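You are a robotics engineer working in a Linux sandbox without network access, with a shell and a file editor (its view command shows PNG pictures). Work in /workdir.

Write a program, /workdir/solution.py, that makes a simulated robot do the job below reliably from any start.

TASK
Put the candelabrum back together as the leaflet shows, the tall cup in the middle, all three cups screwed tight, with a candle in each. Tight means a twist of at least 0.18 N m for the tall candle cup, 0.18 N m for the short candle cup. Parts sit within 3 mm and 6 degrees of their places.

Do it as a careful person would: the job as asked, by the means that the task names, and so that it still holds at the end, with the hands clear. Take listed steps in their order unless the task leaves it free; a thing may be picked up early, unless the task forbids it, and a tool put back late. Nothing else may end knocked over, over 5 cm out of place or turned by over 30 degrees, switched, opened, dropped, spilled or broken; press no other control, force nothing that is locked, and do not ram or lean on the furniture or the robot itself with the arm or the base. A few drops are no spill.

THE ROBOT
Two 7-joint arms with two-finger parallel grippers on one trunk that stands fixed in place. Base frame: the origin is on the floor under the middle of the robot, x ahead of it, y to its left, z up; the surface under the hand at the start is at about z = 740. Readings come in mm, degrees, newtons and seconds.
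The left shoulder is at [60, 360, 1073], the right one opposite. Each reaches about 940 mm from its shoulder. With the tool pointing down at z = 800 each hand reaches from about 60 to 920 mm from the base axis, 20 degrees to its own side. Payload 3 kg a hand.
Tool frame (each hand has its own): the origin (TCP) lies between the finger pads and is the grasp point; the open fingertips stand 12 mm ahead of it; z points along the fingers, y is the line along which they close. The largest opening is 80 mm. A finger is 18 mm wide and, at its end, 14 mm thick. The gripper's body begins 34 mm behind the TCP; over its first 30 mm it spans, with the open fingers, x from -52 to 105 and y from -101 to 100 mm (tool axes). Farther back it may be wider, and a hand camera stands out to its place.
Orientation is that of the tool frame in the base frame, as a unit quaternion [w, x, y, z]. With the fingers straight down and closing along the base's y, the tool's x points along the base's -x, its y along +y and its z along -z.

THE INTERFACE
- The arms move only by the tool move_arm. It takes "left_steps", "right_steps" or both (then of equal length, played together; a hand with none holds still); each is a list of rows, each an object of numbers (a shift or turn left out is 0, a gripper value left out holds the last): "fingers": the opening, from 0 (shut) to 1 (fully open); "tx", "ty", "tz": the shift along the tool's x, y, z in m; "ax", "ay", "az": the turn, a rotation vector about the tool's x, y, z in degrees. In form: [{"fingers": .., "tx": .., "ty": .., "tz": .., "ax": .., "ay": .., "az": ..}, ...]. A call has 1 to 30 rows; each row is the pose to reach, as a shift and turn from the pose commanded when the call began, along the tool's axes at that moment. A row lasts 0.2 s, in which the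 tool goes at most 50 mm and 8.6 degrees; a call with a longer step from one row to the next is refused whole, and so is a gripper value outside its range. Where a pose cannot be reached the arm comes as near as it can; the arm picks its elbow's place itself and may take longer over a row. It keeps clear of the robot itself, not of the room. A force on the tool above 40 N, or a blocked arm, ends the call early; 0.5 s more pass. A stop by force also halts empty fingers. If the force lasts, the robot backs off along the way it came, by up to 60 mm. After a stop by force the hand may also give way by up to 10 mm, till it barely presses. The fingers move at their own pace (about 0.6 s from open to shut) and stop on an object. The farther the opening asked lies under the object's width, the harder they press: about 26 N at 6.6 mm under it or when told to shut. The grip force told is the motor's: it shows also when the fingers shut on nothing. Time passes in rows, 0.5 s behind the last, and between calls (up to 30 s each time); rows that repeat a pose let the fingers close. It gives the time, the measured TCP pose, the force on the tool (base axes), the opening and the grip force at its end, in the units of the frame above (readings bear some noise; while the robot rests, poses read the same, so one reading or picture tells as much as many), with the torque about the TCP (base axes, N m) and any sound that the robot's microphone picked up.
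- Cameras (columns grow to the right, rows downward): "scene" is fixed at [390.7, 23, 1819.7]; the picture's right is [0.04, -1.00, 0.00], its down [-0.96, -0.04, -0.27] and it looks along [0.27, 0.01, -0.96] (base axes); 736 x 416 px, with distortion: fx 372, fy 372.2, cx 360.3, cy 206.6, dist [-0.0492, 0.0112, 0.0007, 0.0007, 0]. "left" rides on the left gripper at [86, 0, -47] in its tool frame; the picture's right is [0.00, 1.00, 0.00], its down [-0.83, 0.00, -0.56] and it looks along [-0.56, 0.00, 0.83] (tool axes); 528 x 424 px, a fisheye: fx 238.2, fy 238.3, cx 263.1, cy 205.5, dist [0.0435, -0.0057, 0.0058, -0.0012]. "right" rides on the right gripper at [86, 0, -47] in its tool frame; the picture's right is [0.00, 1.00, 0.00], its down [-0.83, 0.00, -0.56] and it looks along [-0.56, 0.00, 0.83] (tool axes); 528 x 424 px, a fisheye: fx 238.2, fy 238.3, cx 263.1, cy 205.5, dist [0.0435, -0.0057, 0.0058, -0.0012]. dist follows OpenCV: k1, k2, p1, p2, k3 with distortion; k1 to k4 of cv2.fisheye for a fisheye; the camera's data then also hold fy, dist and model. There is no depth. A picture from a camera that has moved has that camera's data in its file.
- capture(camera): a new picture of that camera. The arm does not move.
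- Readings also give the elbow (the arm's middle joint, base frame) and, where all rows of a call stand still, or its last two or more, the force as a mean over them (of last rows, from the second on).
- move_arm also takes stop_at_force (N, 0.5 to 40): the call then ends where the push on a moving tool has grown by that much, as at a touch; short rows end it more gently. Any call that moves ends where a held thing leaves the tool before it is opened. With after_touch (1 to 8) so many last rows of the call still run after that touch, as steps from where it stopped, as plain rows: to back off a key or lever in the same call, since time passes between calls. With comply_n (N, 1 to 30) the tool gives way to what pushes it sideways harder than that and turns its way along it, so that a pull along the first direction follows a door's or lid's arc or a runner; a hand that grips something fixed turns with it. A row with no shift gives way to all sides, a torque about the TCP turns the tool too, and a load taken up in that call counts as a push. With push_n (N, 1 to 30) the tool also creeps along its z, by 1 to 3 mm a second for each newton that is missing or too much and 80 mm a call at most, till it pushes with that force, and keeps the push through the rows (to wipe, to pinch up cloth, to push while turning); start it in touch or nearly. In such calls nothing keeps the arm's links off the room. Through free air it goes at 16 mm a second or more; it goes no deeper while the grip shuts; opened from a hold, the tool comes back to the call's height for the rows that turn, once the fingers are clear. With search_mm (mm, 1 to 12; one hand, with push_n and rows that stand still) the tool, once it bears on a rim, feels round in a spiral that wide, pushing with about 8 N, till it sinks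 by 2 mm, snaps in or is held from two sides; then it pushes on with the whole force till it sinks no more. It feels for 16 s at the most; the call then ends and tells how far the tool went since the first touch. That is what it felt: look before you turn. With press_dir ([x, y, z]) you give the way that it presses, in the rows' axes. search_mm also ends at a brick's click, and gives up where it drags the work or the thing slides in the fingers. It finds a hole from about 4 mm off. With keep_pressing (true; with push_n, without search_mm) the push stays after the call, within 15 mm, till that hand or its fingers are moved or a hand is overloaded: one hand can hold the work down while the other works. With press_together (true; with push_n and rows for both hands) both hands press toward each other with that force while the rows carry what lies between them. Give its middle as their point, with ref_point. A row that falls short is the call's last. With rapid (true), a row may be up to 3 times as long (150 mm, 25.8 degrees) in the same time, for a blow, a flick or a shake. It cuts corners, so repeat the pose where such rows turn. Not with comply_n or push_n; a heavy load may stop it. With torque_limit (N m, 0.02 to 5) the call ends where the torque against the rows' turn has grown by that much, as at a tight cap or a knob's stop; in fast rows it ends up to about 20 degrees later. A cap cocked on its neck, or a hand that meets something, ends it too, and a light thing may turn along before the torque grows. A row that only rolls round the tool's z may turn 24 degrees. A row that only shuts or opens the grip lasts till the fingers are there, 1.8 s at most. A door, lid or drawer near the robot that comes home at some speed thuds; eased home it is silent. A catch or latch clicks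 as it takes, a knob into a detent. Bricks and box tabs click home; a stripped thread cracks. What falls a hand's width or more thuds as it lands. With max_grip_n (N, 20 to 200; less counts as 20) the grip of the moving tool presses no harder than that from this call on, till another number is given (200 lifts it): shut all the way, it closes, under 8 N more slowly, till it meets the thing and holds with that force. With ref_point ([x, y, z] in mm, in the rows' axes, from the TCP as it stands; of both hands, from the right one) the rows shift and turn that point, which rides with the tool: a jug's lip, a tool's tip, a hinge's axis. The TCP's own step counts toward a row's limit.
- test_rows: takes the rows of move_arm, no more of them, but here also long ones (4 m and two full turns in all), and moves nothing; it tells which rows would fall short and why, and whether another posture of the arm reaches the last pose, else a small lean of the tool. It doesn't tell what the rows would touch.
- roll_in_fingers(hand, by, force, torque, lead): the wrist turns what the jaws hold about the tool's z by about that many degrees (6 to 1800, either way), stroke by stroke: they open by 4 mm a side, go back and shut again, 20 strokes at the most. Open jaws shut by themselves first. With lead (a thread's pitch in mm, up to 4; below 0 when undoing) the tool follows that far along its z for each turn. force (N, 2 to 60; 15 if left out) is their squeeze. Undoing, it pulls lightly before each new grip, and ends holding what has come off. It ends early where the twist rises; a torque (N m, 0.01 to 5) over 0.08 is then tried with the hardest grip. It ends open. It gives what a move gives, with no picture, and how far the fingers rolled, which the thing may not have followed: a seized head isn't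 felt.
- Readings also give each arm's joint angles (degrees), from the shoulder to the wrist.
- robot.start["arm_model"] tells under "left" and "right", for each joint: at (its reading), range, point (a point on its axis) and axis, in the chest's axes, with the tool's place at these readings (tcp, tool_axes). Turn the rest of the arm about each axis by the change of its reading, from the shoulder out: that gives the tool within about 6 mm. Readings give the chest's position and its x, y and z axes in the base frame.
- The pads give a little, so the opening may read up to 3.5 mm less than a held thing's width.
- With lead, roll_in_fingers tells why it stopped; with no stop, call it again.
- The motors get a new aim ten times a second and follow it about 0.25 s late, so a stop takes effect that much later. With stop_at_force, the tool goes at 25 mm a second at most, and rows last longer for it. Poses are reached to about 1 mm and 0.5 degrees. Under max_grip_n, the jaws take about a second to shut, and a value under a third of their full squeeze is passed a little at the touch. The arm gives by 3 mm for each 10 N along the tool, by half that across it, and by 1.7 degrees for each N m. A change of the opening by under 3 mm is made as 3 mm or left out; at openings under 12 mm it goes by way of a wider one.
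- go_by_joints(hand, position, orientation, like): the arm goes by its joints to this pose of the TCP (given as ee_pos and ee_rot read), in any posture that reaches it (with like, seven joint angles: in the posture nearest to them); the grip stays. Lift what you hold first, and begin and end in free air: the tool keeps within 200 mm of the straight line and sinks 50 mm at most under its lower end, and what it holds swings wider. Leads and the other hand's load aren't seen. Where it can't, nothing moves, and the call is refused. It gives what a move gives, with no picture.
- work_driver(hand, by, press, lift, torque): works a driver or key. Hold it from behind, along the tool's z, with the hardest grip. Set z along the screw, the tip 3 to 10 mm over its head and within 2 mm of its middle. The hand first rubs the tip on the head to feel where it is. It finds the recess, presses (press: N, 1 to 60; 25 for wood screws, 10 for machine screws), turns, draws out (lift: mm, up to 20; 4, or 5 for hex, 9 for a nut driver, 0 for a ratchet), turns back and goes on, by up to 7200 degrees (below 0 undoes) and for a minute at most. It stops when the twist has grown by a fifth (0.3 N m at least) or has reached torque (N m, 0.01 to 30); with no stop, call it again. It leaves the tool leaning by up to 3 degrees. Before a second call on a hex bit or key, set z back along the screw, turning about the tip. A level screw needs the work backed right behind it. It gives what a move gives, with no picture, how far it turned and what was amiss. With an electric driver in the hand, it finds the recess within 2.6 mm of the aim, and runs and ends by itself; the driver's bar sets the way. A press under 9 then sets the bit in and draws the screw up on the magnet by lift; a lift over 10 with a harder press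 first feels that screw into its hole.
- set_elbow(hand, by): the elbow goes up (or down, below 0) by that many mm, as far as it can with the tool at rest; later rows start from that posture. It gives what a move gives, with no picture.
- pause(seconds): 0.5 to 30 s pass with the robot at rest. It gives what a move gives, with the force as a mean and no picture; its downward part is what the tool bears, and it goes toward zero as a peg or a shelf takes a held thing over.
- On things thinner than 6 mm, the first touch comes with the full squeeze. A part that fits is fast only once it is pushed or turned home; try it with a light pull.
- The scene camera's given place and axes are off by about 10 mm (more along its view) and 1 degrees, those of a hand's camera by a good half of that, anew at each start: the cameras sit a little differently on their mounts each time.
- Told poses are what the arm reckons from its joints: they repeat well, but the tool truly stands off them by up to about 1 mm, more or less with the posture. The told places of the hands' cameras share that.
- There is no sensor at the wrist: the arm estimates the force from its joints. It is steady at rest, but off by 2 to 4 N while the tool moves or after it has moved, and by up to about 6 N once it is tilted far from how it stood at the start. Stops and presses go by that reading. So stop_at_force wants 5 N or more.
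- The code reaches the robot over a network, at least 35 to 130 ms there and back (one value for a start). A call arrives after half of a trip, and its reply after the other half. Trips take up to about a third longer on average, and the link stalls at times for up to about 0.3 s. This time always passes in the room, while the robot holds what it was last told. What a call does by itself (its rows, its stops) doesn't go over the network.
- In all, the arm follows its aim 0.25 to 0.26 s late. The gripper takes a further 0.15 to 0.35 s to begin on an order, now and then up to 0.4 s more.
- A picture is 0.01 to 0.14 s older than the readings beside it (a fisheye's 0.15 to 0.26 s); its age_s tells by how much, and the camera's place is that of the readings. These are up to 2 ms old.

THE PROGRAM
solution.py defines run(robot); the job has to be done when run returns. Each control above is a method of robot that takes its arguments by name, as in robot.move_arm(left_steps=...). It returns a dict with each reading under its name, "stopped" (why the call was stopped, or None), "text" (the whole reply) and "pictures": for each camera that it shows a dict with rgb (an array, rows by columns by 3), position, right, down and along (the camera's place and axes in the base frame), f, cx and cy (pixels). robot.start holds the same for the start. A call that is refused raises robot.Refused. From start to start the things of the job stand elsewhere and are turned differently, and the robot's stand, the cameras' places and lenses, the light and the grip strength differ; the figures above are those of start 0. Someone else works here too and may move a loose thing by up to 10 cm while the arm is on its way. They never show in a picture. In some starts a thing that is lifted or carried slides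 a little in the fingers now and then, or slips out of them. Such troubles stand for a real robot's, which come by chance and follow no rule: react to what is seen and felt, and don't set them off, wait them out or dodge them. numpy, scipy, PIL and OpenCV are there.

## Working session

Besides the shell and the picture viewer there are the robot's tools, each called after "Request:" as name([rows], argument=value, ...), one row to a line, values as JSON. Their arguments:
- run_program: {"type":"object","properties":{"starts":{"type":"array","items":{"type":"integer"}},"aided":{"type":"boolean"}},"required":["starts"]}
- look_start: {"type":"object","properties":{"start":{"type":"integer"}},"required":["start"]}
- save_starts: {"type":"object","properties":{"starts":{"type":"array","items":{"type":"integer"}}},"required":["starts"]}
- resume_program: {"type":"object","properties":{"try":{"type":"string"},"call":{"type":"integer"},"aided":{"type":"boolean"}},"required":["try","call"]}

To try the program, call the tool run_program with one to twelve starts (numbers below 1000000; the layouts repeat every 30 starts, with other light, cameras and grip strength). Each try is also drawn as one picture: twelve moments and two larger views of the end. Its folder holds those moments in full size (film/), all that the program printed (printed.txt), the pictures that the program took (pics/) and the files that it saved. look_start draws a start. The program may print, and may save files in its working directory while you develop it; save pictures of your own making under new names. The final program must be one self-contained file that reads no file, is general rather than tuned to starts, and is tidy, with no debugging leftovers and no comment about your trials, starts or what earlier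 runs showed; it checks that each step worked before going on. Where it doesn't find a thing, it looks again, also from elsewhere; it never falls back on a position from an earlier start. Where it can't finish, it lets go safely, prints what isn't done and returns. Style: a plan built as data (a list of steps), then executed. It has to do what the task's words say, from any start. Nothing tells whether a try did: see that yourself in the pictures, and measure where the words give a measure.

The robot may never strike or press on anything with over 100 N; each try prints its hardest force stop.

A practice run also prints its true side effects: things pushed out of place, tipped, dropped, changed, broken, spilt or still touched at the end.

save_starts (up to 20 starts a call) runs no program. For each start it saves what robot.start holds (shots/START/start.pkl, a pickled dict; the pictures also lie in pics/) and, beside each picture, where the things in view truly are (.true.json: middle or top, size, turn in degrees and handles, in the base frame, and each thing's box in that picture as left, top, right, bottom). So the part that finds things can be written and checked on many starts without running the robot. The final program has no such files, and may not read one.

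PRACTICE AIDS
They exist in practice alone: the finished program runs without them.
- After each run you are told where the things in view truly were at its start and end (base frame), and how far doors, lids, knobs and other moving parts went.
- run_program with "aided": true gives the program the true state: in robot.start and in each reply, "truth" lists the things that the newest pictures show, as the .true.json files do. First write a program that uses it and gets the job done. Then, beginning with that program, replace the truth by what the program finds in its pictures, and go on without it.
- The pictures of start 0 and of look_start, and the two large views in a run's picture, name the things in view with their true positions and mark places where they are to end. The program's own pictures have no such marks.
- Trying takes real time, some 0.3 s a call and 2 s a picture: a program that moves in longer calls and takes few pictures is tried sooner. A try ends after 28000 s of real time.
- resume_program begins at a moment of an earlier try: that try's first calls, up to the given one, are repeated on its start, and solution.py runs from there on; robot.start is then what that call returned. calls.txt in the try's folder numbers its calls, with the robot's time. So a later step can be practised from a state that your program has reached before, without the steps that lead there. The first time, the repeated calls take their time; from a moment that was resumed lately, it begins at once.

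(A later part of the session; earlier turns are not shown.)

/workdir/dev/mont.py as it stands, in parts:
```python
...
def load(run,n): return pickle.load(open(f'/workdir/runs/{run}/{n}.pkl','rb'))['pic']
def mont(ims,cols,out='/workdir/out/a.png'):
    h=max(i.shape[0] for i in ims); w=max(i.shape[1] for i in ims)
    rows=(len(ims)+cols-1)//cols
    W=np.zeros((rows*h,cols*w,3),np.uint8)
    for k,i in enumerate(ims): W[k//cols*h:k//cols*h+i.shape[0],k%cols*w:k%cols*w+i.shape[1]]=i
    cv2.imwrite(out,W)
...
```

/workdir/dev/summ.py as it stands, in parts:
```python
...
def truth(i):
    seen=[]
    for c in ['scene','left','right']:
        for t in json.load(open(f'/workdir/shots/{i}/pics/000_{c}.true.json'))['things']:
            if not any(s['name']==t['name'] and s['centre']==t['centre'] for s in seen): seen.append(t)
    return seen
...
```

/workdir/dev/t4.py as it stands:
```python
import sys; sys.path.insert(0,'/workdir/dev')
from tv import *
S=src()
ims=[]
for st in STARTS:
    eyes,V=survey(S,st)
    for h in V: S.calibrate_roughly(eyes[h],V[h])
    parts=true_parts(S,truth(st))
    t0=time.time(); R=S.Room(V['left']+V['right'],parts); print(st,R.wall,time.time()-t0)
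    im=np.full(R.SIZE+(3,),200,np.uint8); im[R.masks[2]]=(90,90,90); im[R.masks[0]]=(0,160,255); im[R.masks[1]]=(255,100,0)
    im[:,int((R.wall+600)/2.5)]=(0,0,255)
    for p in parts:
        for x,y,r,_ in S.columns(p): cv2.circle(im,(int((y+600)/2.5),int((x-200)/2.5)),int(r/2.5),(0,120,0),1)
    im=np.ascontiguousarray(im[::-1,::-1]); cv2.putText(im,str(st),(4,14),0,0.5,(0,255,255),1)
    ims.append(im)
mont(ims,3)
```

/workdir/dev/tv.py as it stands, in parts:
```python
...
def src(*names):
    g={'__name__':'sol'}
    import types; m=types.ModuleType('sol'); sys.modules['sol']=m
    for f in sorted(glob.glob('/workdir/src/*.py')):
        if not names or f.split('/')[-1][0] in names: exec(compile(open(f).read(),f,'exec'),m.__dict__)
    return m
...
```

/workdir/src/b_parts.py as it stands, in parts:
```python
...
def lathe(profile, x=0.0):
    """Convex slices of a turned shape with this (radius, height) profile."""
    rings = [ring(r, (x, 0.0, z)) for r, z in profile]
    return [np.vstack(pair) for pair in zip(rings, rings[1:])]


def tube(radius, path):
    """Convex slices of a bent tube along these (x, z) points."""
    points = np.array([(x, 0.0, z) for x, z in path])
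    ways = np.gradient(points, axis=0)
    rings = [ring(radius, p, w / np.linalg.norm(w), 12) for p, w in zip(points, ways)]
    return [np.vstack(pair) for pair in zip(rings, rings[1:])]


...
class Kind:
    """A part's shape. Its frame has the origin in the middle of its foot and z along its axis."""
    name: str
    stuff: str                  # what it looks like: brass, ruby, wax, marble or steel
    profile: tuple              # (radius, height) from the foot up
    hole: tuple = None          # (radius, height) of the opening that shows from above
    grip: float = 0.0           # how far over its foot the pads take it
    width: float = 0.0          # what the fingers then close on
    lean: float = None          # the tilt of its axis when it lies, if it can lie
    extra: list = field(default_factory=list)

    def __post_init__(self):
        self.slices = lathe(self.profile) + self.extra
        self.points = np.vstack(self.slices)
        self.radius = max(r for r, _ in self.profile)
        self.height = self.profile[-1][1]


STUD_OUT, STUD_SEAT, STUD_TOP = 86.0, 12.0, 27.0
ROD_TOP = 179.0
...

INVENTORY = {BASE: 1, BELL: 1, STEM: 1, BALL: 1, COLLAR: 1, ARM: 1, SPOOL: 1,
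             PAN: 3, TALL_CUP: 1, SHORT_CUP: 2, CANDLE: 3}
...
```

View /workdir/start0/pics/000_scene.png

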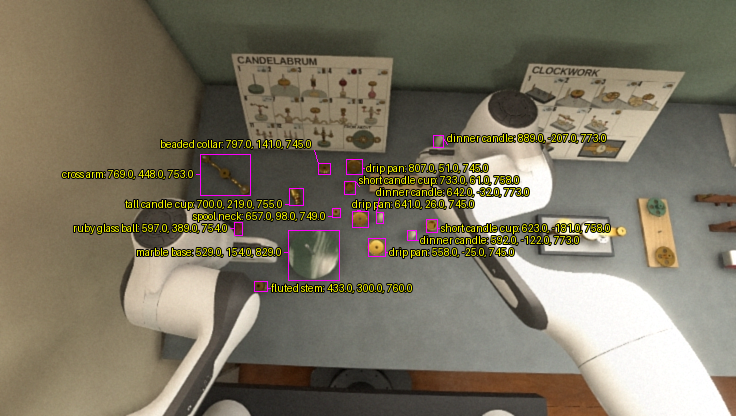

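```bash
cd /workdir && cat dev/summ.py dev/mont.py && python - <<'E'
import sys; sys.path.insert(0,'dev')
from summ import truth
import numpy as np
for st in range(30):
    T=truth(st)
    print(st,len(T),' '.join(f"{t['name'].split()[0][:4]}{t['centre'][0]:.0f},{t['centre'][1]:.0f}" for t in T))
E
ls runs/005_start0 | head -30; cat runs/008_start0/printed.txt | head -40
```

```text
import json,pickle,numpy as np
def truth(i):
    seen=[]
    for c in ['scene','left','right']:
        for t in json.load(open(f'/workdir/shots/{i}/pics/000_{c}.true.json'))['things']:
            if not any(s['name']==t['name'] and s['centre']==t['centre'] for s in seen): seen.append(t)
    return seen
if __name__=='__main__':
  for i in range(30):
    s=pickle.load(open(f'shots/{i}/start.pkl','rb'))
    print('==',i,s['left_ee_pos'],s['right_ee_pos'],s['chest position'],s['pictures']['scene']['position'])
    for t in sorted(truth(i),key=lambda t:t['name']):
        print('  ',t['name'],t['centre'],t['size'],t['yaw'],t['tilt'],t['foot_top_z'],{k:v for k,v in t.items() if k not in('name','centre','size','yaw','tilt','foot_top_z','box')} or '')
import pickle,cv2,glob,numpy as np,sys
def load(run,n): return pickle.load(open(f'/workdir/runs/{run}/{n}.pkl','rb'))['pic']
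def mont(ims,cols,out='/workdir/out/a.png'):
    h=max(i.shape[0] for i in ims); w=max(i.shape[1] for i in ims)
    rows=(len(ims)+cols-1)//cols
    W=np.zeros((rows*h,cols*w,3),np.uint8)
    for k,i in enumerate(ims): W[k//cols*h:k//cols*h+i.shape[0],k%cols*w:k%cols*w+i.shape[1]]=i
    cv2.imwrite(out,W)
def crop(p,box=None,s=1,label=None):
    im=p['rgb'][:,:,::-1]
    if box: im=im[box[1]:box[3],box[0]:box[2]]
    im=cv2.resize(np.ascontiguousarray(im[::-1,::-1]),None,fx=s,fy=s,interpolation=cv2.INTER_CUBIC)
    if label: cv2.putText(im,label,(4,14),0,0.5,(0,255,255),1)
    return im
0 16 marb529,154 bell536,308 flut433,300 ruby597,389 bead797,141 cros769,448 spoo657,98 drip641,26 dinn642,-32 drip807,51 dinn592,-122 drip558,-25 dinn889,-207 tall700,219 shor733,61 shor623,-181
1 16 marb508,293 bell668,264 flut539,125 ruby388,441 bead755,347 cros742,454 spoo753,278 drip571,21 dinn450,144 drip478,-228 dinn713,151 drip366,55 dinn816,-205 tall645,4 shor627,158 shor601,-90
2 16 marb660,215 bell689,376 flut560,256 ruby782,485 bead864,134 cros481,487 spoo470,232 drip519,154 dinn890,-199 drip782,119 dinn757,50 drip673,-141 dinn669,-12 tall783,269 shor590,104 shor513,60
3 16 marb702,250 bell522,131 flut685,563 ruby635,376 bead862,202 cros829,485 spoo631,481 drip719,388 dinn833,304 drip611,0 dinn598,-240 drip440,111 dinn879,-74 tall798,116 shor637,65 shor711,-135
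4 16 marb643,221 bell478,168 flut397,498 ruby665,472 bead520,323 cros779,405 spoo702,394 drip703,73 dinn757,-13 drip512,-213 dinn785,-80 drip509,29 dinn867,-144 tall558,105 shor544,-88 shor624,-109
5 16 marb583,273 bell687,533 flut564,571 ruby561,415 bead443,436 cros756,372 spoo439,525 drip525,-66 dinn576,140 drip852,14 dinn659,-29 drip750,224 dinn787,-120 tall493,22 shor493,141 shor670,-117
6 16 marb660,215 bell582,431 flut785,208 ruby692,327 bead812,269 cros831,417 spoo660,389 drip447,222 dinn815,119 drip617,-156 dinn480,20 drip614,-23 dinn733,-113 tall533,243 shor616,103 shor690,-184
7 16 marb738,257 bell751,398 flut759,612 ruby757,547 bead909,261 cros842,487 spoo662,433 drip602,250 dinn772,15 drip504,82 dinn521,145 drip700,-2 dinn548,0 tall851,153 shor691,125 shor747,65
8 16 marb649,138 bell765,461 flut663,409 ruby779,376 bead445,285 cros732,301 spoo571,275 drip472,108 dinn751,75 drip859,118 dinn540,0 drip453,-190 dinn869,-158 tall701,9 shor779,149 shor602,-117
9 16 marb455,275 bell768,39 flut596,350 ruby501,409 bead682,6 cros770,426 spoo467,475 drip677,133 dinn589,249 drip433,80 dinn536,43 drip577,-152 dinn786,-219 tall707,269 shor542,130 shor649,-68
10 16 marb603,79 bell792,341 flut724,420 ruby438,366 bead477,165 cros740,263 spoo549,213 drip529,-112 dinn430,104 drip753,120 dinn655,189 drip519,-207 dinn837,-19 tall464,282 shor823,79 shor631,-147
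11 16 marb801,192 bell800,382 flut682,340 ruby634,238 bead688,407 cros523,375 spoo908,395 drip506,144 dinn674,130 drip626,-42 dinn921,131 drip493,51 dinn621,-225 tall649,39 shor776,-1 shor548,-189
12 16 marb740,87 bell589,195 flut507,84 ruby681,313 bead718,235 cros426,318 spoo659,413 drip491,-29 dinn589,53 drip416,200 dinn533,-101 drip563,-4 dinn618,-97 tall377,5 shor679,-19 shor673,-97
13 16 marb584,214 bell383,139 flut586,461 ruby560,369 bead494,376 cros776,299 spoo446,241 drip413,-9 dinn894,-29 drip622,-64 dinn670,-157 drip519,-74 dinn846,-236 tall598,25 shor746,77 shor646,-234
14 16 marb628,184 bell368,187 flut642,387 ruby491,353 bead596,484 cros706,432 spoo782,248 drip499,-264 dinn796,156 drip526,-53 dinn582,-228 drip394,-81 dinn846,-69 tall511,26 shor798,78 shor622,-132
15 16 marb790,165 bell502,256 flut689,487 ruby496,373 bead615,72 cros802,401 spoo628,424 drip658,274 dinn456,129 drip502,-62 dinn774,34 drip712,-9 dinn683,-233 tall652,162 shor608,-22 shor692,-85
16 16 marb698,183 bell476,55 flut676,320 ruby567,488 bead537,235 cros795,442 spoo581,382 drip475,157 dinn590,215 drip738,60 dinn555,-190 drip484,-73 dinn685,-194 tall666,8 shor670,-89 shor618,-59
17 16 marb604,190 bell470,274 flut512,466 ruby784,429 bead771,169 cros615,387 spoo654,516 drip424,134 dinn445,-127 drip605,10 dinn679,-76 drip526,-138 dinn648,-124 tall406,4 shor594,-118 shor853,-130
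18 16 marb707,179 bell571,240 flut701,457 ruby476,385 bead467,90 cros638,361 spoo534,457 drip495,302 dinn548,41 drip672,48 dinn658,-28 drip361,79 dinn788,-118 tall591,126 shor467,-83 shor919,-149
19 16 marb605,198 bell383,280 flut607,326 ruby721,344 bead401,520 cros780,377 spoo669,393 drip456,186 dinn729,122 drip530,-256 dinn548,-140 drip655,-150 dinn822,-228 tall811,205 shor657,-40 shor911,-124
20 16 marb640,350 bell765,167 flut507,448 ruby707,620 bead452,539 cros814,499 spoo497,328 drip466,232 dinn402,263 drip503,-129 dinn587,-142 drip402,67 dinn898,-76 tall620,111 shor597,17 shor632,-67
21 16 marb653,171 bell497,413 flut783,521 ruby356,448 bead846,192 cros743,354 spoo609,394 drip377,107 dinn880,60 drip521,177 dinn661,42 drip498,55 dinn912,-82 tall773,115 shor711,11 shor704,-82
22 16 marb616,249 bell663,558 flut654,432 ruby610,371 bead745,365 cros808,412 spoo463,211 drip482,96 dinn604,42 drip617,112 dinn512,-105 drip794,243 dinn598,-140 tall834,159 shor656,-32 shor681,-104
23 16 marb597,231 bell766,232 flut542,374 ruby476,466 bead577,461 cros741,437 spoo825,366 drip607,56 dinn472,130 drip560,-102 dinn469,-157 drip451,-49 dinn534,-163 tall695,121 shor772,106 shor842,-210
24 16 marb721,166 bell570,273 flut513,513 ruby571,417 bead608,498 cros777,435 spoo394,236 drip594,37 dinn593,117 drip423,-57 dinn603,-21 drip487,-159 dinn655,48 tall456,148 shor453,225 shor563,-98
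25 16 marb830,110 bell599,431 flut876,490 ruby687,337 bead768,274 cros555,286 spoo768,421 drip515,120 dinn637,137 drip682,218 dinn532,-127 drip661,-102 dinn658,-224 tall621,-25 shor643,73 shor758,-170
26 16 marb602,358 bell880,382 flut799,358 ruby682,176 bead655,42 cros838,474 spoo800,215 drip562,2 dinn729,-71 drip733,-7 dinn767,175 drip557,-150 dinn780,-129 tall871,138 shor729,94 shor640,-259
27 16 marb392,207 bell773,170 flut626,53 ruby545,419 bead738,321 cros643,399 spoo571,557 drip524,76 dinn707,139 drip571,-147 dinn567,274 drip644,-55 dinn877,-40 tall662,123 shor719,237 shor570,-38
28 16 marb610,265 bell612,399 flut777,307 ruby483,309 bead452,181 cros664,566 spoo495,468 drip616,108 dinn718,321 drip669,-38 dinn841,14 drip501,46 dinn488,-37 tall744,242 shor774,166 shor606,-23
29 16 marb578,169 bell746,208 flut435,249 ruby584,376 bead565,50 cros769,414 spoo806,84 drip517,-137 dinn671,34 drip655,-23 dinn624,-136 drip472,-248 dinn821,-1 tall737,112 shor727,35 shor913,-134
arm_held.pkl
arm_in.pkl
arm_over.pkl
ball_held.pkl
ball_in.pkl
ball_over.pkl
calls.txt
collar_held.pkl
collar_in.pkl
collar_over.pkl
film
film.png
foot_held.pkl
foot_in.pkl
foot_over.pkl
neck_held.pkl
neck_in.pkl
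neck_over.pkl
pics
printed.txt
solution.py
stem_held.pkl
stem_in.pkl
stem_over.pkl
roll t 337.5 pos [528.2, 153.9, 946.8] F [0.7, -0.1, 0.0] T [0.02, 0.07, 0.07] w 46.2 0.0 ['fingers rolled: 17.0', 'strokes: 2', 'stopped: the twist at the wrist rose to the torque asked for']
   real 66.3779604434967 the twist at the wrist rose to the torque asked for [12.7, 3.9, 11.0, 134.0, -0.9, 41.9, -3.4]
[('marble base', [529.0, 154.0, 829.0], -101.0, 0, [740.0, 919.0]), ('cross arm', [529.0, 154.0, 886.0], -60.0, 0, [873.0, 900.0]), ('tall candle cup', [529.0, 154.0, 929.0], -16.0, 0, [907.0, 952.0])]
[{'name': 'cross arm', 'centre': [529.0, 154.0, 886.0], 'size': [198.0, 30.0, 27.0], 'yaw': -60.0, 'tilt': 0, 'foot_top_z': [873.0, 900.0]}]
grip drip pan t 352.1 pos [557.8, -29.5, 755.6] F [1.2, 1.0, -0.6] T [-0.06, 0.11, 0.12] w 46.7 25.8 []
insert t 361.1 pos [572.0, 78.0, 916.1] F [0.6, 0.5, 0.6] T [-0.01, 0.04, 0.02] w 46.7 25.9 ["stopped in row 3 (left hand): the force on the tool changed by as much as was asked; the commanded pose now lies on the row's line, as far along as th"]
search t 378.2 pos [574.9, 78.1, 915.5] F [1.0, 2.4, 6.2] T [-0.11, 0.22, 0.08] w 46.7 26.1 ['the left tool went since the first touch: [2.6, 0.3, -0.3]']
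insert t 379.4 pos [574.3, 77.6, 915.4] F [1.2, 0.2, 1.2] T [0.06, 0.04, 0.1] w 46.7 25.4 ["stopped in row 3 (left hand): the force on the tool changed by as much as was asked; the commanded pose now lies on the row's line, as far along as th"]
search t 389.5 pos [576.2, 81.6, 901.3] F [1.3, 0.1, 1.0] T [-0.02, 0.1, 0.09] w 46.7 25.4 ['the left tool went since the first touch: [2.3, 3.9, -14.0]', 'stopped in row 3 (left hand): it sank and bears again, or is held from two sides; the commanded pose is now the measured one']
insert t 390.7 pos [576.4, 81.6, 901.1] F [0.3, 0.8, 0.1] T [-0.17, 0.04, 0.12] w 46.7 25.5 ["stopped in row 2 (left hand): the force on the tool changed by as much as was asked; the commanded pose now lies on the row's line, as far along as th"]
search t 395.5 pos [575.3, 82.1, 900.4] F [2.8, 0.4, 1.1] T [-0.07, 0.2, 0.15] w 46.7 26.0 ['the left tool went since the first touch: [-0.9, 0.7, -0.2]', 'stopped in row 3 (left hand): it sank and bears again, or is held from two sides; the commanded pose is now the measured one']
open t 396.5 pos [575.3, 82.1, 900.4] F [1.8, 0.9, 1.1] T [-0.06, 0.18, 0.13] w 63.8 0.1 []
[('marble base', [530.0, 154.0, 829.0], -100.0, 0, [740.0, 919.0]), ('cross arm', [530.0, 154.0, 886.0], -57.0, 0, [873.0, 900.0]), ('drip pan', [530.0, 154.0, 908.0], 96.0, 0, [903.0, 913.0]), ('drip pan', [807.0, 51.0, 745.0], 31.0, 0, [740.0, 750.0]), ('drip pan', [575.0, 83.0, 890.0], -127.0, 0, [885.0, 895.0])]
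grip short candle cup t 405.9 pos [733.0, 61.1, 770.8] F [0.5, 0.0, -0.1] T [-0.01, 0.13, 0.05] w 29.1 25.3 []
touch t 413.2 pos [572.4, 77.4, 930.6] F [1.0, 0.4, 1.6] T [-0.06, 0.2, 0.07] w 29.1 25.9 ["stopped in row 3 (left hand): the force on the tool changed by as much as was asked; the commanded pose now lies on the row's line, as far along as th"]
search t 430.4 pos [573.1, 80.3, 930.4] F [-0.8, 0.5, 4.9] T [-0.06, 0.1, 0.1] w 29.1 26.0 ['the left tool went since the first touch: [0.6, 2.8, 0.0]']
[('cross arm', [530.0, 154.0, 886.0], -57.0, 0, [873.0, 900.0]), ('short candle cup', [573.0, 80.0, 918.0], 177.0, 0, [900.0, 936.0])]
real 446.9101538658142
```

```bash
cd /workdir && cat dev/lib0.py; python dev/t4.py > /dev/null; ls out
```

```text
import numpy as np, cv2, pickle, time, os
from scipy.spatial.transform import Rotation as Rot
def qmat(q): return Rot.from_quat([q[1],q[2],q[3],q[0]]).as_matrix()
def mquat(R):
    x,y,z,w=Rot.from_matrix(R).as_quat(); return [float(w),float(x),float(y),float(z)]
def rv(v): return Rot.from_rotvec(np.radians(v)).as_matrix()
DOWN=np.diag([-1.,1.,-1.])
def down(yaw=0,pitch=0): return rv([0,0,yaw])@rv([0,-pitch,0])@DOWN
class Bot:
    def __init__(s,robot):
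        s.r=robot; s.last=robot.start
        s.cmd={h:s.meas(h) for h in('left','right')}
    def meas(s,h): return np.array(s.last[h+'_ee_pos'],float),qmat(s.last[h+'_ee_rot'])
    def rows(s,h,poses,fingers=None):
        p0,R0=s.cmd[h]; out=[]
        for p,R in poses:
            t=R0.T@(p-p0)/1000; a=np.degrees(Rot.from_matrix(R0.T@R).as_rotvec())
            d=dict(tx=t[0],ty=t[1],tz=t[2],ax=a[0],ay=a[1],az=a[2])
            if fingers is not None: d['fingers']=fingers
            out.append({k:float(v) for k,v in d.items()})
        return out
    def go(s,h,p,R=None,fingers=None,step=45,astep=8,**kw):
        p=np.array(p,float); p0,R0=s.cmd[h]; R=R0 if R is None else R
        w=Rot.from_matrix(R0.T@R).as_rotvec()
        n=max(1,int(np.ceil(max(np.linalg.norm(p-p0)/step,np.degrees(np.linalg.norm(w))/astep))))
        poses=[(p0+(p-p0)*k/n,R0@Rot.from_rotvec(w*k/n).as_matrix()) for k in range(1,n+1)]
        while poses:
            ch,poses=poses[:20],poses[20:]
            s.last=s.r.move_arm(**{h+'_steps':s.rows(h,ch,fingers)},**kw)
            if s.last['stopped']:
                s.cmd[h]=s.meas(h); break
            s.cmd[h]=ch[-1]
        return s.last
    def cap(s,h,name=None):
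        r=s.r.capture(camera=h); p=r['pictures'][h]
        if name: pickle.dump({'pic':p,'read':{k:v for k,v in r.items() if k not in('pictures',)}},open(name+'.pkl','wb'))
        return p
def brief(b,h,tag=''):
    r=b.last
    extra=[l[:150] for l in r['text'].split('\n') if not l.startswith(('left','right','chest','t:','stops so'))]
    print(tag,'t',r['t'],'pos',r[h+'_ee_pos'],'F',r[h+'_ft_force'],'T',r[h+'_ft_torque'],'w',r[h+'_gripper_width'],r[h+'_gripper_force'],extra)
def sync(b,h): b.cmd[h]=b.meas(h)
def grip(b,h,f,**kw):
    b.last=b.r.move_arm(**{h+'_steps':[{'fingers':f}]},**kw); return b.last
def tr(r,name): return [t for t in r['truth'] if t['name']==name]
def show(b,names=None):
    r=b.r.capture(camera='scene')
    for t in r['truth']:
        if names is None or t['name'] in names: print('   ',t['name'],t['centre'],t['yaw'],t['tilt'],t['foot_top_z'],{k:v for k,v in t.items() if k not in('name','centre','size','yaw','tilt','foot_top_z','box')} or '')

def where(b,h,name,near):
    r=b.r.capture(camera=h)
    c=tr(r,name)
    if not c: c=tr(b.r.capture(camera='scene'),name)
    return min(c,key=lambda t:np.hypot(*(np.array(t['centre'][:2])-near)))
def fine(b,h,p):
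    b.go(h,p); e=np.array(p)-b.meas(h)[0]; b.go(h,b.cmd[h][0]+e)
def pick(b,h,name,xy,zg,w,yaw,zs=1000):
    p=b.cmd[h][0]; xy=np.array(xy,float)
    b.go(h,[p[0],p[1],max(zs,p[2])]); b.go(h,[*xy,zs],down(yaw),fingers=min(1,(w+20)/80))
    while True:
        b.go(h,[*xy,zg+45]); t=where(b,h,name,xy); n=np.array(t['centre'][:2])
        if np.hypot(*(n-xy))<2: break
        print('moved',n); xy=n
    b.go(h,[*xy,zg],step=15); grip(b,h,0); brief(b,h,'grip '+name)
    b.go(h,[*xy,zs]); sync(b,h)
def search(b,h,n=6,mm=3):
    b.last=b.r.move_arm(**{h+'_steps':[{}]*3},push_n=n,search_mm=mm); sync(b,h); brief(b,h,'search')
def thread(b,h,name,xy,ztop,bottom,zend,w,yaw,zs=1000):
    b.go(h,[*xy,zs],down(yaw))
    fine(b,h,[*xy,ztop+bottom+4])
    for k in range(4):
        p=b.cmd[h][0]
        b.go(h,[p[0],p[1],zend],step=4,stop_at_force=6); brief(b,h,'insert')
        if not b.last['stopped'] or b.meas(h)[0][2]<zend+4: break
        search(b,h)
        if b.meas(h)[0][2]<zend+4: break
def release(b,h,name,w,zs=1000):
    grip(b,h,min(1,(w+16)/80)); brief(b,h,'open')
    p=b.cmd[h][0]
    b.go(h,[p[0],p[1],p[2]+40]); r=b.r.capture(camera=h)
    print([ (t['name'],t['centre'],t['yaw'],t['tilt'],t['foot_top_z']) for t in r['truth'] if t['name'] in(name,'marble base','cross arm')])
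    b.go(h,[p[0],p[1],zs]); sync(b,h)
def roll(b,h,**kw):
    T=time.time()
    b.last=b.r.roll_in_fingers(hand=h,**kw); sync(b,h); brief(b,h,'roll'); print('   real',time.time()-T,b.last['stopped'],b.last[h+'_joint angles'])
def tell(b,names):
    print([ (t['name'],t['centre'],t['yaw'],t['tilt'],t['foot_top_z']) for t in b.last['truth'] if t['name'] in names and t['centre'][2]>800])
a.png
b.png
cal010.pkl
scenes0.png
scenes1.png
scenes2.png
scenes3.png
scenes4.png
```

```bash
cd /workdir && python - <<'E'
import re
s=open('src/b_parts.py').read()
a=s.index('STUD_OUT, STUD_SEAT'); b=s.index('INVENTORY =')
new='''STUD_OUT = 85.0
BRANCH = ((14, 6.3), (22, 6.3), (28, 9.1), (35, 18), (42, 21), (49, 20.1), (56, 13.1), (62, 6.3),
          (67, 5.4), (74, 5.4))

BASE = Kind("marble base", "marble", ((70, 0), (70, 35)), grip=160.0, width=8.0)
ROD = Kind("rod", "steel", ((3.9, 35), (3.9, 107), (3.9, 179)))
STUD = Kind("stud", "steel", ((3.6, 12), (3.6, 27)))
BELL = Kind("bell foot", "brass",
            ((27.7, 0), (27.7, 7.2), (20.7, 11.2), (10.9, 15.8), (11.5, 17.3), (11.5, 20)),
            hole=(4.1, 20), grip=8.5, width=54.6)
STEM = Kind("fluted stem", "brass",
            ((13.7, 0), (13.7, 3.9), (12.2, 6.5), (12.2, 33.5), (13.7, 36.1), (13.7, 40)),
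            hole=(4.1, 40), grip=31.0, width=26.2, tilts=(0, 90))
BALL = Kind("ruby glass ball", "ruby", ((10.7, 0), (17.4, 9.3), (17.4, 18.7), (10.7, 28)),
            hole=(4.1, 28), grip=12.0, width=34.9, tilts=(0, 36, 90))
COLLAR = Kind("beaded collar", "brass", ((17.2, 0), (17.6, 8.1), (13.4, 10)),
              hole=(4.1, 9.2), grip=8.5, width=34.7)
ARM = Kind("cross arm", "brass", ((15, 0), (15, 12)), hole=(4.2, 12), grip=8.5, width=29.8,
           extra=[piece for side in (1, -1) for piece in
                  lathe(((13.1, 0), (13.1, 12)), side * STUD_OUT) + lathe(STUD.profile, side * STUD_OUT)
                  + tube(4.0, [(side * x, z) for x, z in BRANCH])])
SPOOL = Kind("spool neck", "brass",
             ((10.7, 0), (10.7, 2.6), (8.6, 5.5), (8.6, 12.5), (10.7, 15.4), (10.7, 18)),
             hole=(4.0, 18), grip=11.0, width=19.7, tilts=(0, 90))
PAN = Kind("drip pan", "brass", ((23, 0), (24.3, 8.8)), hole=(4.2, 2.9), grip=8.5, width=47.2)
TALL_CUP = Kind("tall candle cup", "brass",
                ((12, 0), (12, 2.9), (8.8, 5.6), (8.8, 20.3), (13.9, 26.4), (13.9, 43.7), (15.5, 44),
                 (15.5, 45)), hole=(11.5, 45), grip=34.0, width=29.7, tilts=(84.5, 0))
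SHORT_CUP = Kind("short candle cup", "brass",
                 ((11.8, 0), (11.8, 3.1), (8.6, 5.7), (8.6, 11.3), (13.7, 16.8), (13.7, 34.6),
                  (15.7, 34.9), (15.7, 36)), hole=(11.6, 36), grip=32.0, width=29.1, tilts=(0, 83))
CANDLE = Kind("candle", "wax", ((8.1, 0), (9.8, 3.7), (9.8, 58), (3.8, 66)),
              grip=49.0, width=19.4, tilts=(0, 90))

CUPS = (TALL_CUP, SHORT_CUP)
'''
s=s[:a]+new+s[b:]
s=s.replace('''    lean: float = None          # the tilt of its axis when it lies, if it can lie
''','''    tilts: tuple = (0,)         # of its axis in the poses in which it can rest, the likeliest first
''')
open('src/b_parts.py','w').write(s)
E
python - <<'E'
import pickle
s=pickle.load(open('/workdir/shots/0/start.pkl','rb'))
print({k:v for k,v in s.items() if k not in('pictures','text')})
E
cat runs/007_start0/printed.txt | tail -20; cat runs/012_start0/printed.txt | tail
```

```text
{'stopped': None, 't': 0.0, 'left_ee_pos': [478.9, 277.5, 1084.4], 'left_ee_rot': [0.0, 0.001, 1.0, 0.0], 'left_ft_force': [0.0, 0.0, 0.0], 'left_ft_torque': [0.0, 0.0, 0.0], 'left_gripper_width': 80.0, 'left_gripper_force': 0.1, 'left_joint angles': [4.3, -21.7, 6.4, 139.3, 2.6, 62.3, 8.9], 'left_elbow': [19.0, 354.0, 1397.1], 'right_ee_pos': [660.7, -185.1, 1083.3], 'right_ee_rot': [0.0, 0.0, 1.0, 0.0], 'right_ft_force': [0.0, 0.0, 0.0], 'right_ft_torque': [0.0, 0.0, 0.0], 'right_gripper_width': 80.0, 'right_gripper_force': 0.0, 'right_joint angles': [12.3, 13.1, 4.4, 99.7, -1.1, 67.3, 17.0], 'right_elbow': [206.9, -322.1, 1362.0], 'chest position': [0.1, -0.1, 1073.1], 'chest axes': [[1.0, -0.0004, 0.0], [0.0004, 1.0, 0.0], [0.0, 0.0, 1.0]], 'arm_model': {'left': {'at': [4.26, -21.7, 6.39, 139.31, 2.63, 62.34, 8.93], 'range': [[-164.0, 164.0], [-99.0, 99.0], [-164.0,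 164.0], [6.0, 174.0], [-164.0, 164.0], [-33.0, 179.0], [-209.0, 119.0]], 'point': [[60.0, 360.0, 0.0], [60.0, 360.0, 0.0], [-56.5, 368.7, 293.6], [18.7, 353.9, 323.9], [391.8, 291.1, 218.3], [391.8, 291.1, 218.3], [478.7, 277.5, 111.3]], 'axis': [[0.0, 0.0, -1.0], [0.0742, 0.9972, 0.0], [0.3688, -0.0275, -0.9291], [0.177, 0.9834, 0.0412], [-0.8745, 0.1379, 0.465], [0.1561, 0.9877, 0.0006], [0.0008, -0.0008, 1.0]], 'slides': [False, False, False, False, False, False, False], 'tcp': [478.6, 277.6, 11.3], 'tool_axes': [[-1.0, 0.0009, 0.0008], [0.0009, 1.0, 0.0008], [-0.0008, 0.0008, -1.0]]}, 'right': {'at': [12.31, 13.06, 4.35, 99.66, -1.11, 67.3, 17.0], 'range': [[-164.0, 164.0], [-99.0, 99.0], [-164.0, 164.0], [6.0, 174.0], [-164.0, 164.0], [-33.0, 179.0], [-209.0, 119.0]], 'point': [[60.0, -360.0, 0.0], [60.0, -360.0, 0.0], [129.8, -344.8, 307.8], [206.7, -321.6, 289.2], [576.5, -210.4, 217.3], [576.5, -210.4, 217.3], [660.7, -184.8, 110.3]], 'axis': [[0.0, 0.0, 1.0], [-0.2133, 0.977, 0.0], [0.2208, 0.0482, 0.9741], [-0.2848, 0.9584, 0.0171], [0.8825, 0.2692, -0.3856], [-0.292, 0.9564, -0.0007], [0.0004, -0.0006, -1.0]], 'slides': [False, False, False, False, False, False, False], 'tcp': [660.7, -184.8, 10.3], 'tool_axes': [[-1.0, 0.0005, -0.0004], [0.0005, 1.0, -0.0006], [0.0004, -0.0006, -1.0]]}}}
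at t 201.5 pos [711.3, 223.4, 760.0] F [2.3, -1.7, 0.2] T [0.0, 0.25, -0.09] w 48.2 0.0 []
grip t 203.2 pos [711.3, 223.7, 759.3] F [1.8, -0.7, 0.2] T [-0.06, 0.11, 0.04] w 29.6 26.1 []
[('tall candle cup', [497.0, 421.0, 937.0], 2.0, 1, [914.0, 960.0])]
set t 213.9 pos [453.6, 420.6, 776.0] F [0.2, -2.6, 0.4] T [0.04, 0.08, -0.16] w 29.6 26.1 ["stopped in row 4 (left hand): the force on the tool changed by as much as was asked; the commanded pose now lies on the row's line, as far along as th"]
{'name': 'tall candle cup', 'centre': [450.0, 421.0, 762.0], 'size': [30.0, 30.0, 45.0], 'yaw': 2.0, 'tilt': 0, 'foot_top_z': [740.0, 785.0]}
grip tall candle cup t 225.4 pos [450.2, 421.8, 778.5] F [1.2, -1.2, 0.1] T [0.1, 0.17, 0.11] w 29.8 25.8 []
touch t 232.4 pos [529.0, 153.7, 948.7] F [2.3, -0.3, 1.7] T [-0.09, 0.19, 0.07] w 29.8 26.3 ["stopped in row 7 (left hand): the force on the tool changed by as much as was asked; the commanded pose now lies on the row's line, as far along as th"]
search t 238.1 pos [529.1, 153.6, 948.7] F [0.0, -0.4, 1.1] T [0.0, 0.05, 0.03] w 29.8 25.6 ['the left tool went since the first touch: [0.1, -0.1, 0.0]', 'stopped in row 3 (left hand): it sank and bears again, or is held from two sides; the commanded pose is now the measured one']
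[('tall candle cup', [529.0, 154.0, 933.0], 3.0, 0, [911.0, 956.0])]
real 125.93516778945923
roll t 257.8 pos [528.6, 153.8, 947.7] F [0.5, -0.3, -0.7] T [0.03, 0.09, 0.16] w 45.8 0.0 ['fingers rolled: 360.0', 'strokes: 3']
    ['fingers rolled: 360.0', 'strokes: 3'] ['stopped', 'text', 't', 'fingers rolled', 'strokes', 'truth', 'pictures']
[('marble base', [529.0, 154.0, 829.0], -101.0, 0, [740.0, 919.0]), ('cross arm', [529.0, 154.0, 886.0], -60.0, 0, [873.0, 900.0]), ('tall candle cup', [529.0, 154.0, 932.0], 2.0, 0, [909.0, 954.0])]
roll t 286.0 pos [527.7, 153.9, 946.9] F [0.9, -0.1, -0.6] T [-0.06, 0.1, 0.13] w 45.8 0.1 ['fingers rolled: 360.0', 'strokes: 3']
    ['fingers rolled: 360.0', 'strokes: 3'] ['stopped', 'text', 't', 'fingers rolled', 'strokes', 'truth', 'pictures']
[('marble base', [529.0, 154.0, 829.0], -101.0, 0, [740.0, 919.0]), ('cross arm', [529.0, 154.0, 886.0], -60.0, 0, [873.0, 900.0]), ('tall candle cup', [529.0, 154.0, 931.0], 2.0, 0, [908.0, 953.0])]
roll t 314.1 pos [527.6, 153.9, 946.6] F [1.5, 0.0, 0.1] T [0.0, 0.11, 0.09] w 45.8 0.1 ['fingers rolled: 360.0', 'strokes: 3']
    ['fingers rolled: 360.0', 'strokes: 3'] ['stopped', 'text', 't', 'fingers rolled', 'strokes', 'truth', 'pictures']
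[('marble base', [529.0, 154.0, 829.0], -101.0, 0, [740.0, 919.0]), ('cross arm', [529.0, 154.0, 886.0], -60.0, 0, [873.0, 900.0]), ('tall candle cup', [529.0, 154.0, 929.0], 3.0, 0, [907.0, 952.0])]
real 393.6834454536438
[  8. -22.  27. 151.  13.  50. -10.] -> [-1.1 -0.2  1.1  0.2  0.6 -0.5 -0.7] [-0.2  0.  -0.2 -0.1  0.4] 1.5
[ 23.  -3.  12. 133.   1.  50. 100.] -> [-12.   -0.   12.   -0.1   0.7   0.3  -0.9] [ 0.   0.1  0.2 -0.3  0.1] 1.1
[  29.   -3.    6.  134.    1.   49. -180.] -> [-6.2  0.   6.3 -0.1  0.5  0.1 -0.4] [ 0.   0.1  0.   0.1 -0. ] 0.9
[ 23.  -3.  12. 133.   1.  49.  -1.] -> [-11.7  -0.1  11.7  -0.    1.   -0.1  -0.8] [-0.1 -0.4 -0.1 -0.   0. ] 0.9
[ 33.  34.   2.  79.  -2.  66. 101.] -> [-0.  -0.1  0.1  0.2 -0.2 -0.2  0. ] [-0.4 -0.2 -0.4 -0.1  0. ] 0.8
[   4.   43.   44.   78.  -29.   71. -165.] -> [-1.9  0.2  2.7 -0.4 -1.7  0.3  1. ] [0.2 0.2 0.5 0.1 0.1] 2.0
[ 53.  37. -25.  79.  16.  68.  -8.] -> [-0.3  0.2  0.5 -0.3 -0.1  0.3  0.2] [-0.2 -0.2  0.1  0.1 -0.2] 1.6
[35. 35.  0. 79. -0. 66.  0.] -> [-3.3  0.1  3.5 -0.1 -0.8 -0.1  0.5] [ 0.1 -0.6  0.   0.  -0.1] 2.1
[ 36.   8.   4. 120.  -1.  52. -60.] -> [ 11.5  -0.  -11.5   0.   -0.   -0.2  -0.2] [ 0.1  0.2 -0.4 -0.  -0.1] 3.8
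[ 24.  -0. -15. 134. -26.  35.  68.] -> [-0.5 -0.1  0.5  0.1  0.2 -0.3 -0.3] [-0.3  0.   0.1 -0.1  0. ] 1.3
```

```bash
cd /workdir && cat > dev/t7.py <<'E'
import sys; sys.path.insert(0,'/workdir/dev')
from tv import *
S=src()
ims=[]
for n in ('foot','stem','ball','collar','arm','neck'):
  for w in('over',):
    p=pickle.load(open(f'/workdir/runs/005_start0/{n}_{w}.pkl','rb'))['pic']
    im=p['rgb'][::-1,::-1,::-1]
    ims.append(cv2.resize(np.ascontiguousarray(im[60:380,130:400]),None,fx=1.7,fy=1.7,interpolation=cv2.INTER_CUBIC))
mont(ims,3)
E
python dev/t7.py; ls runs/008_start0 runs/007_start0 runs/006_start0
```

```text
runs/006_start0:
calls.txt
film
film.png
pics
printed.txt
solution.py
stack.pkl
tall.pkl

runs/007_start0:
calls.txt
film
film.png
pics
printed.txt
r0.pkl
r1.pkl
r2.pkl
solution.py
t0.pkl
t1.pkl
t2.pkl
t3.pkl
t4.pkl
t5.pkl

runs/008_start0:
calls.txt
cup_held.pkl
cup_on.pkl
cup_over.pkl
film
film.png
pan_held.pkl
pan_over.pkl
pics
printed.txt
r.pkl
solution.py
stud.pkl
top.pkl
```

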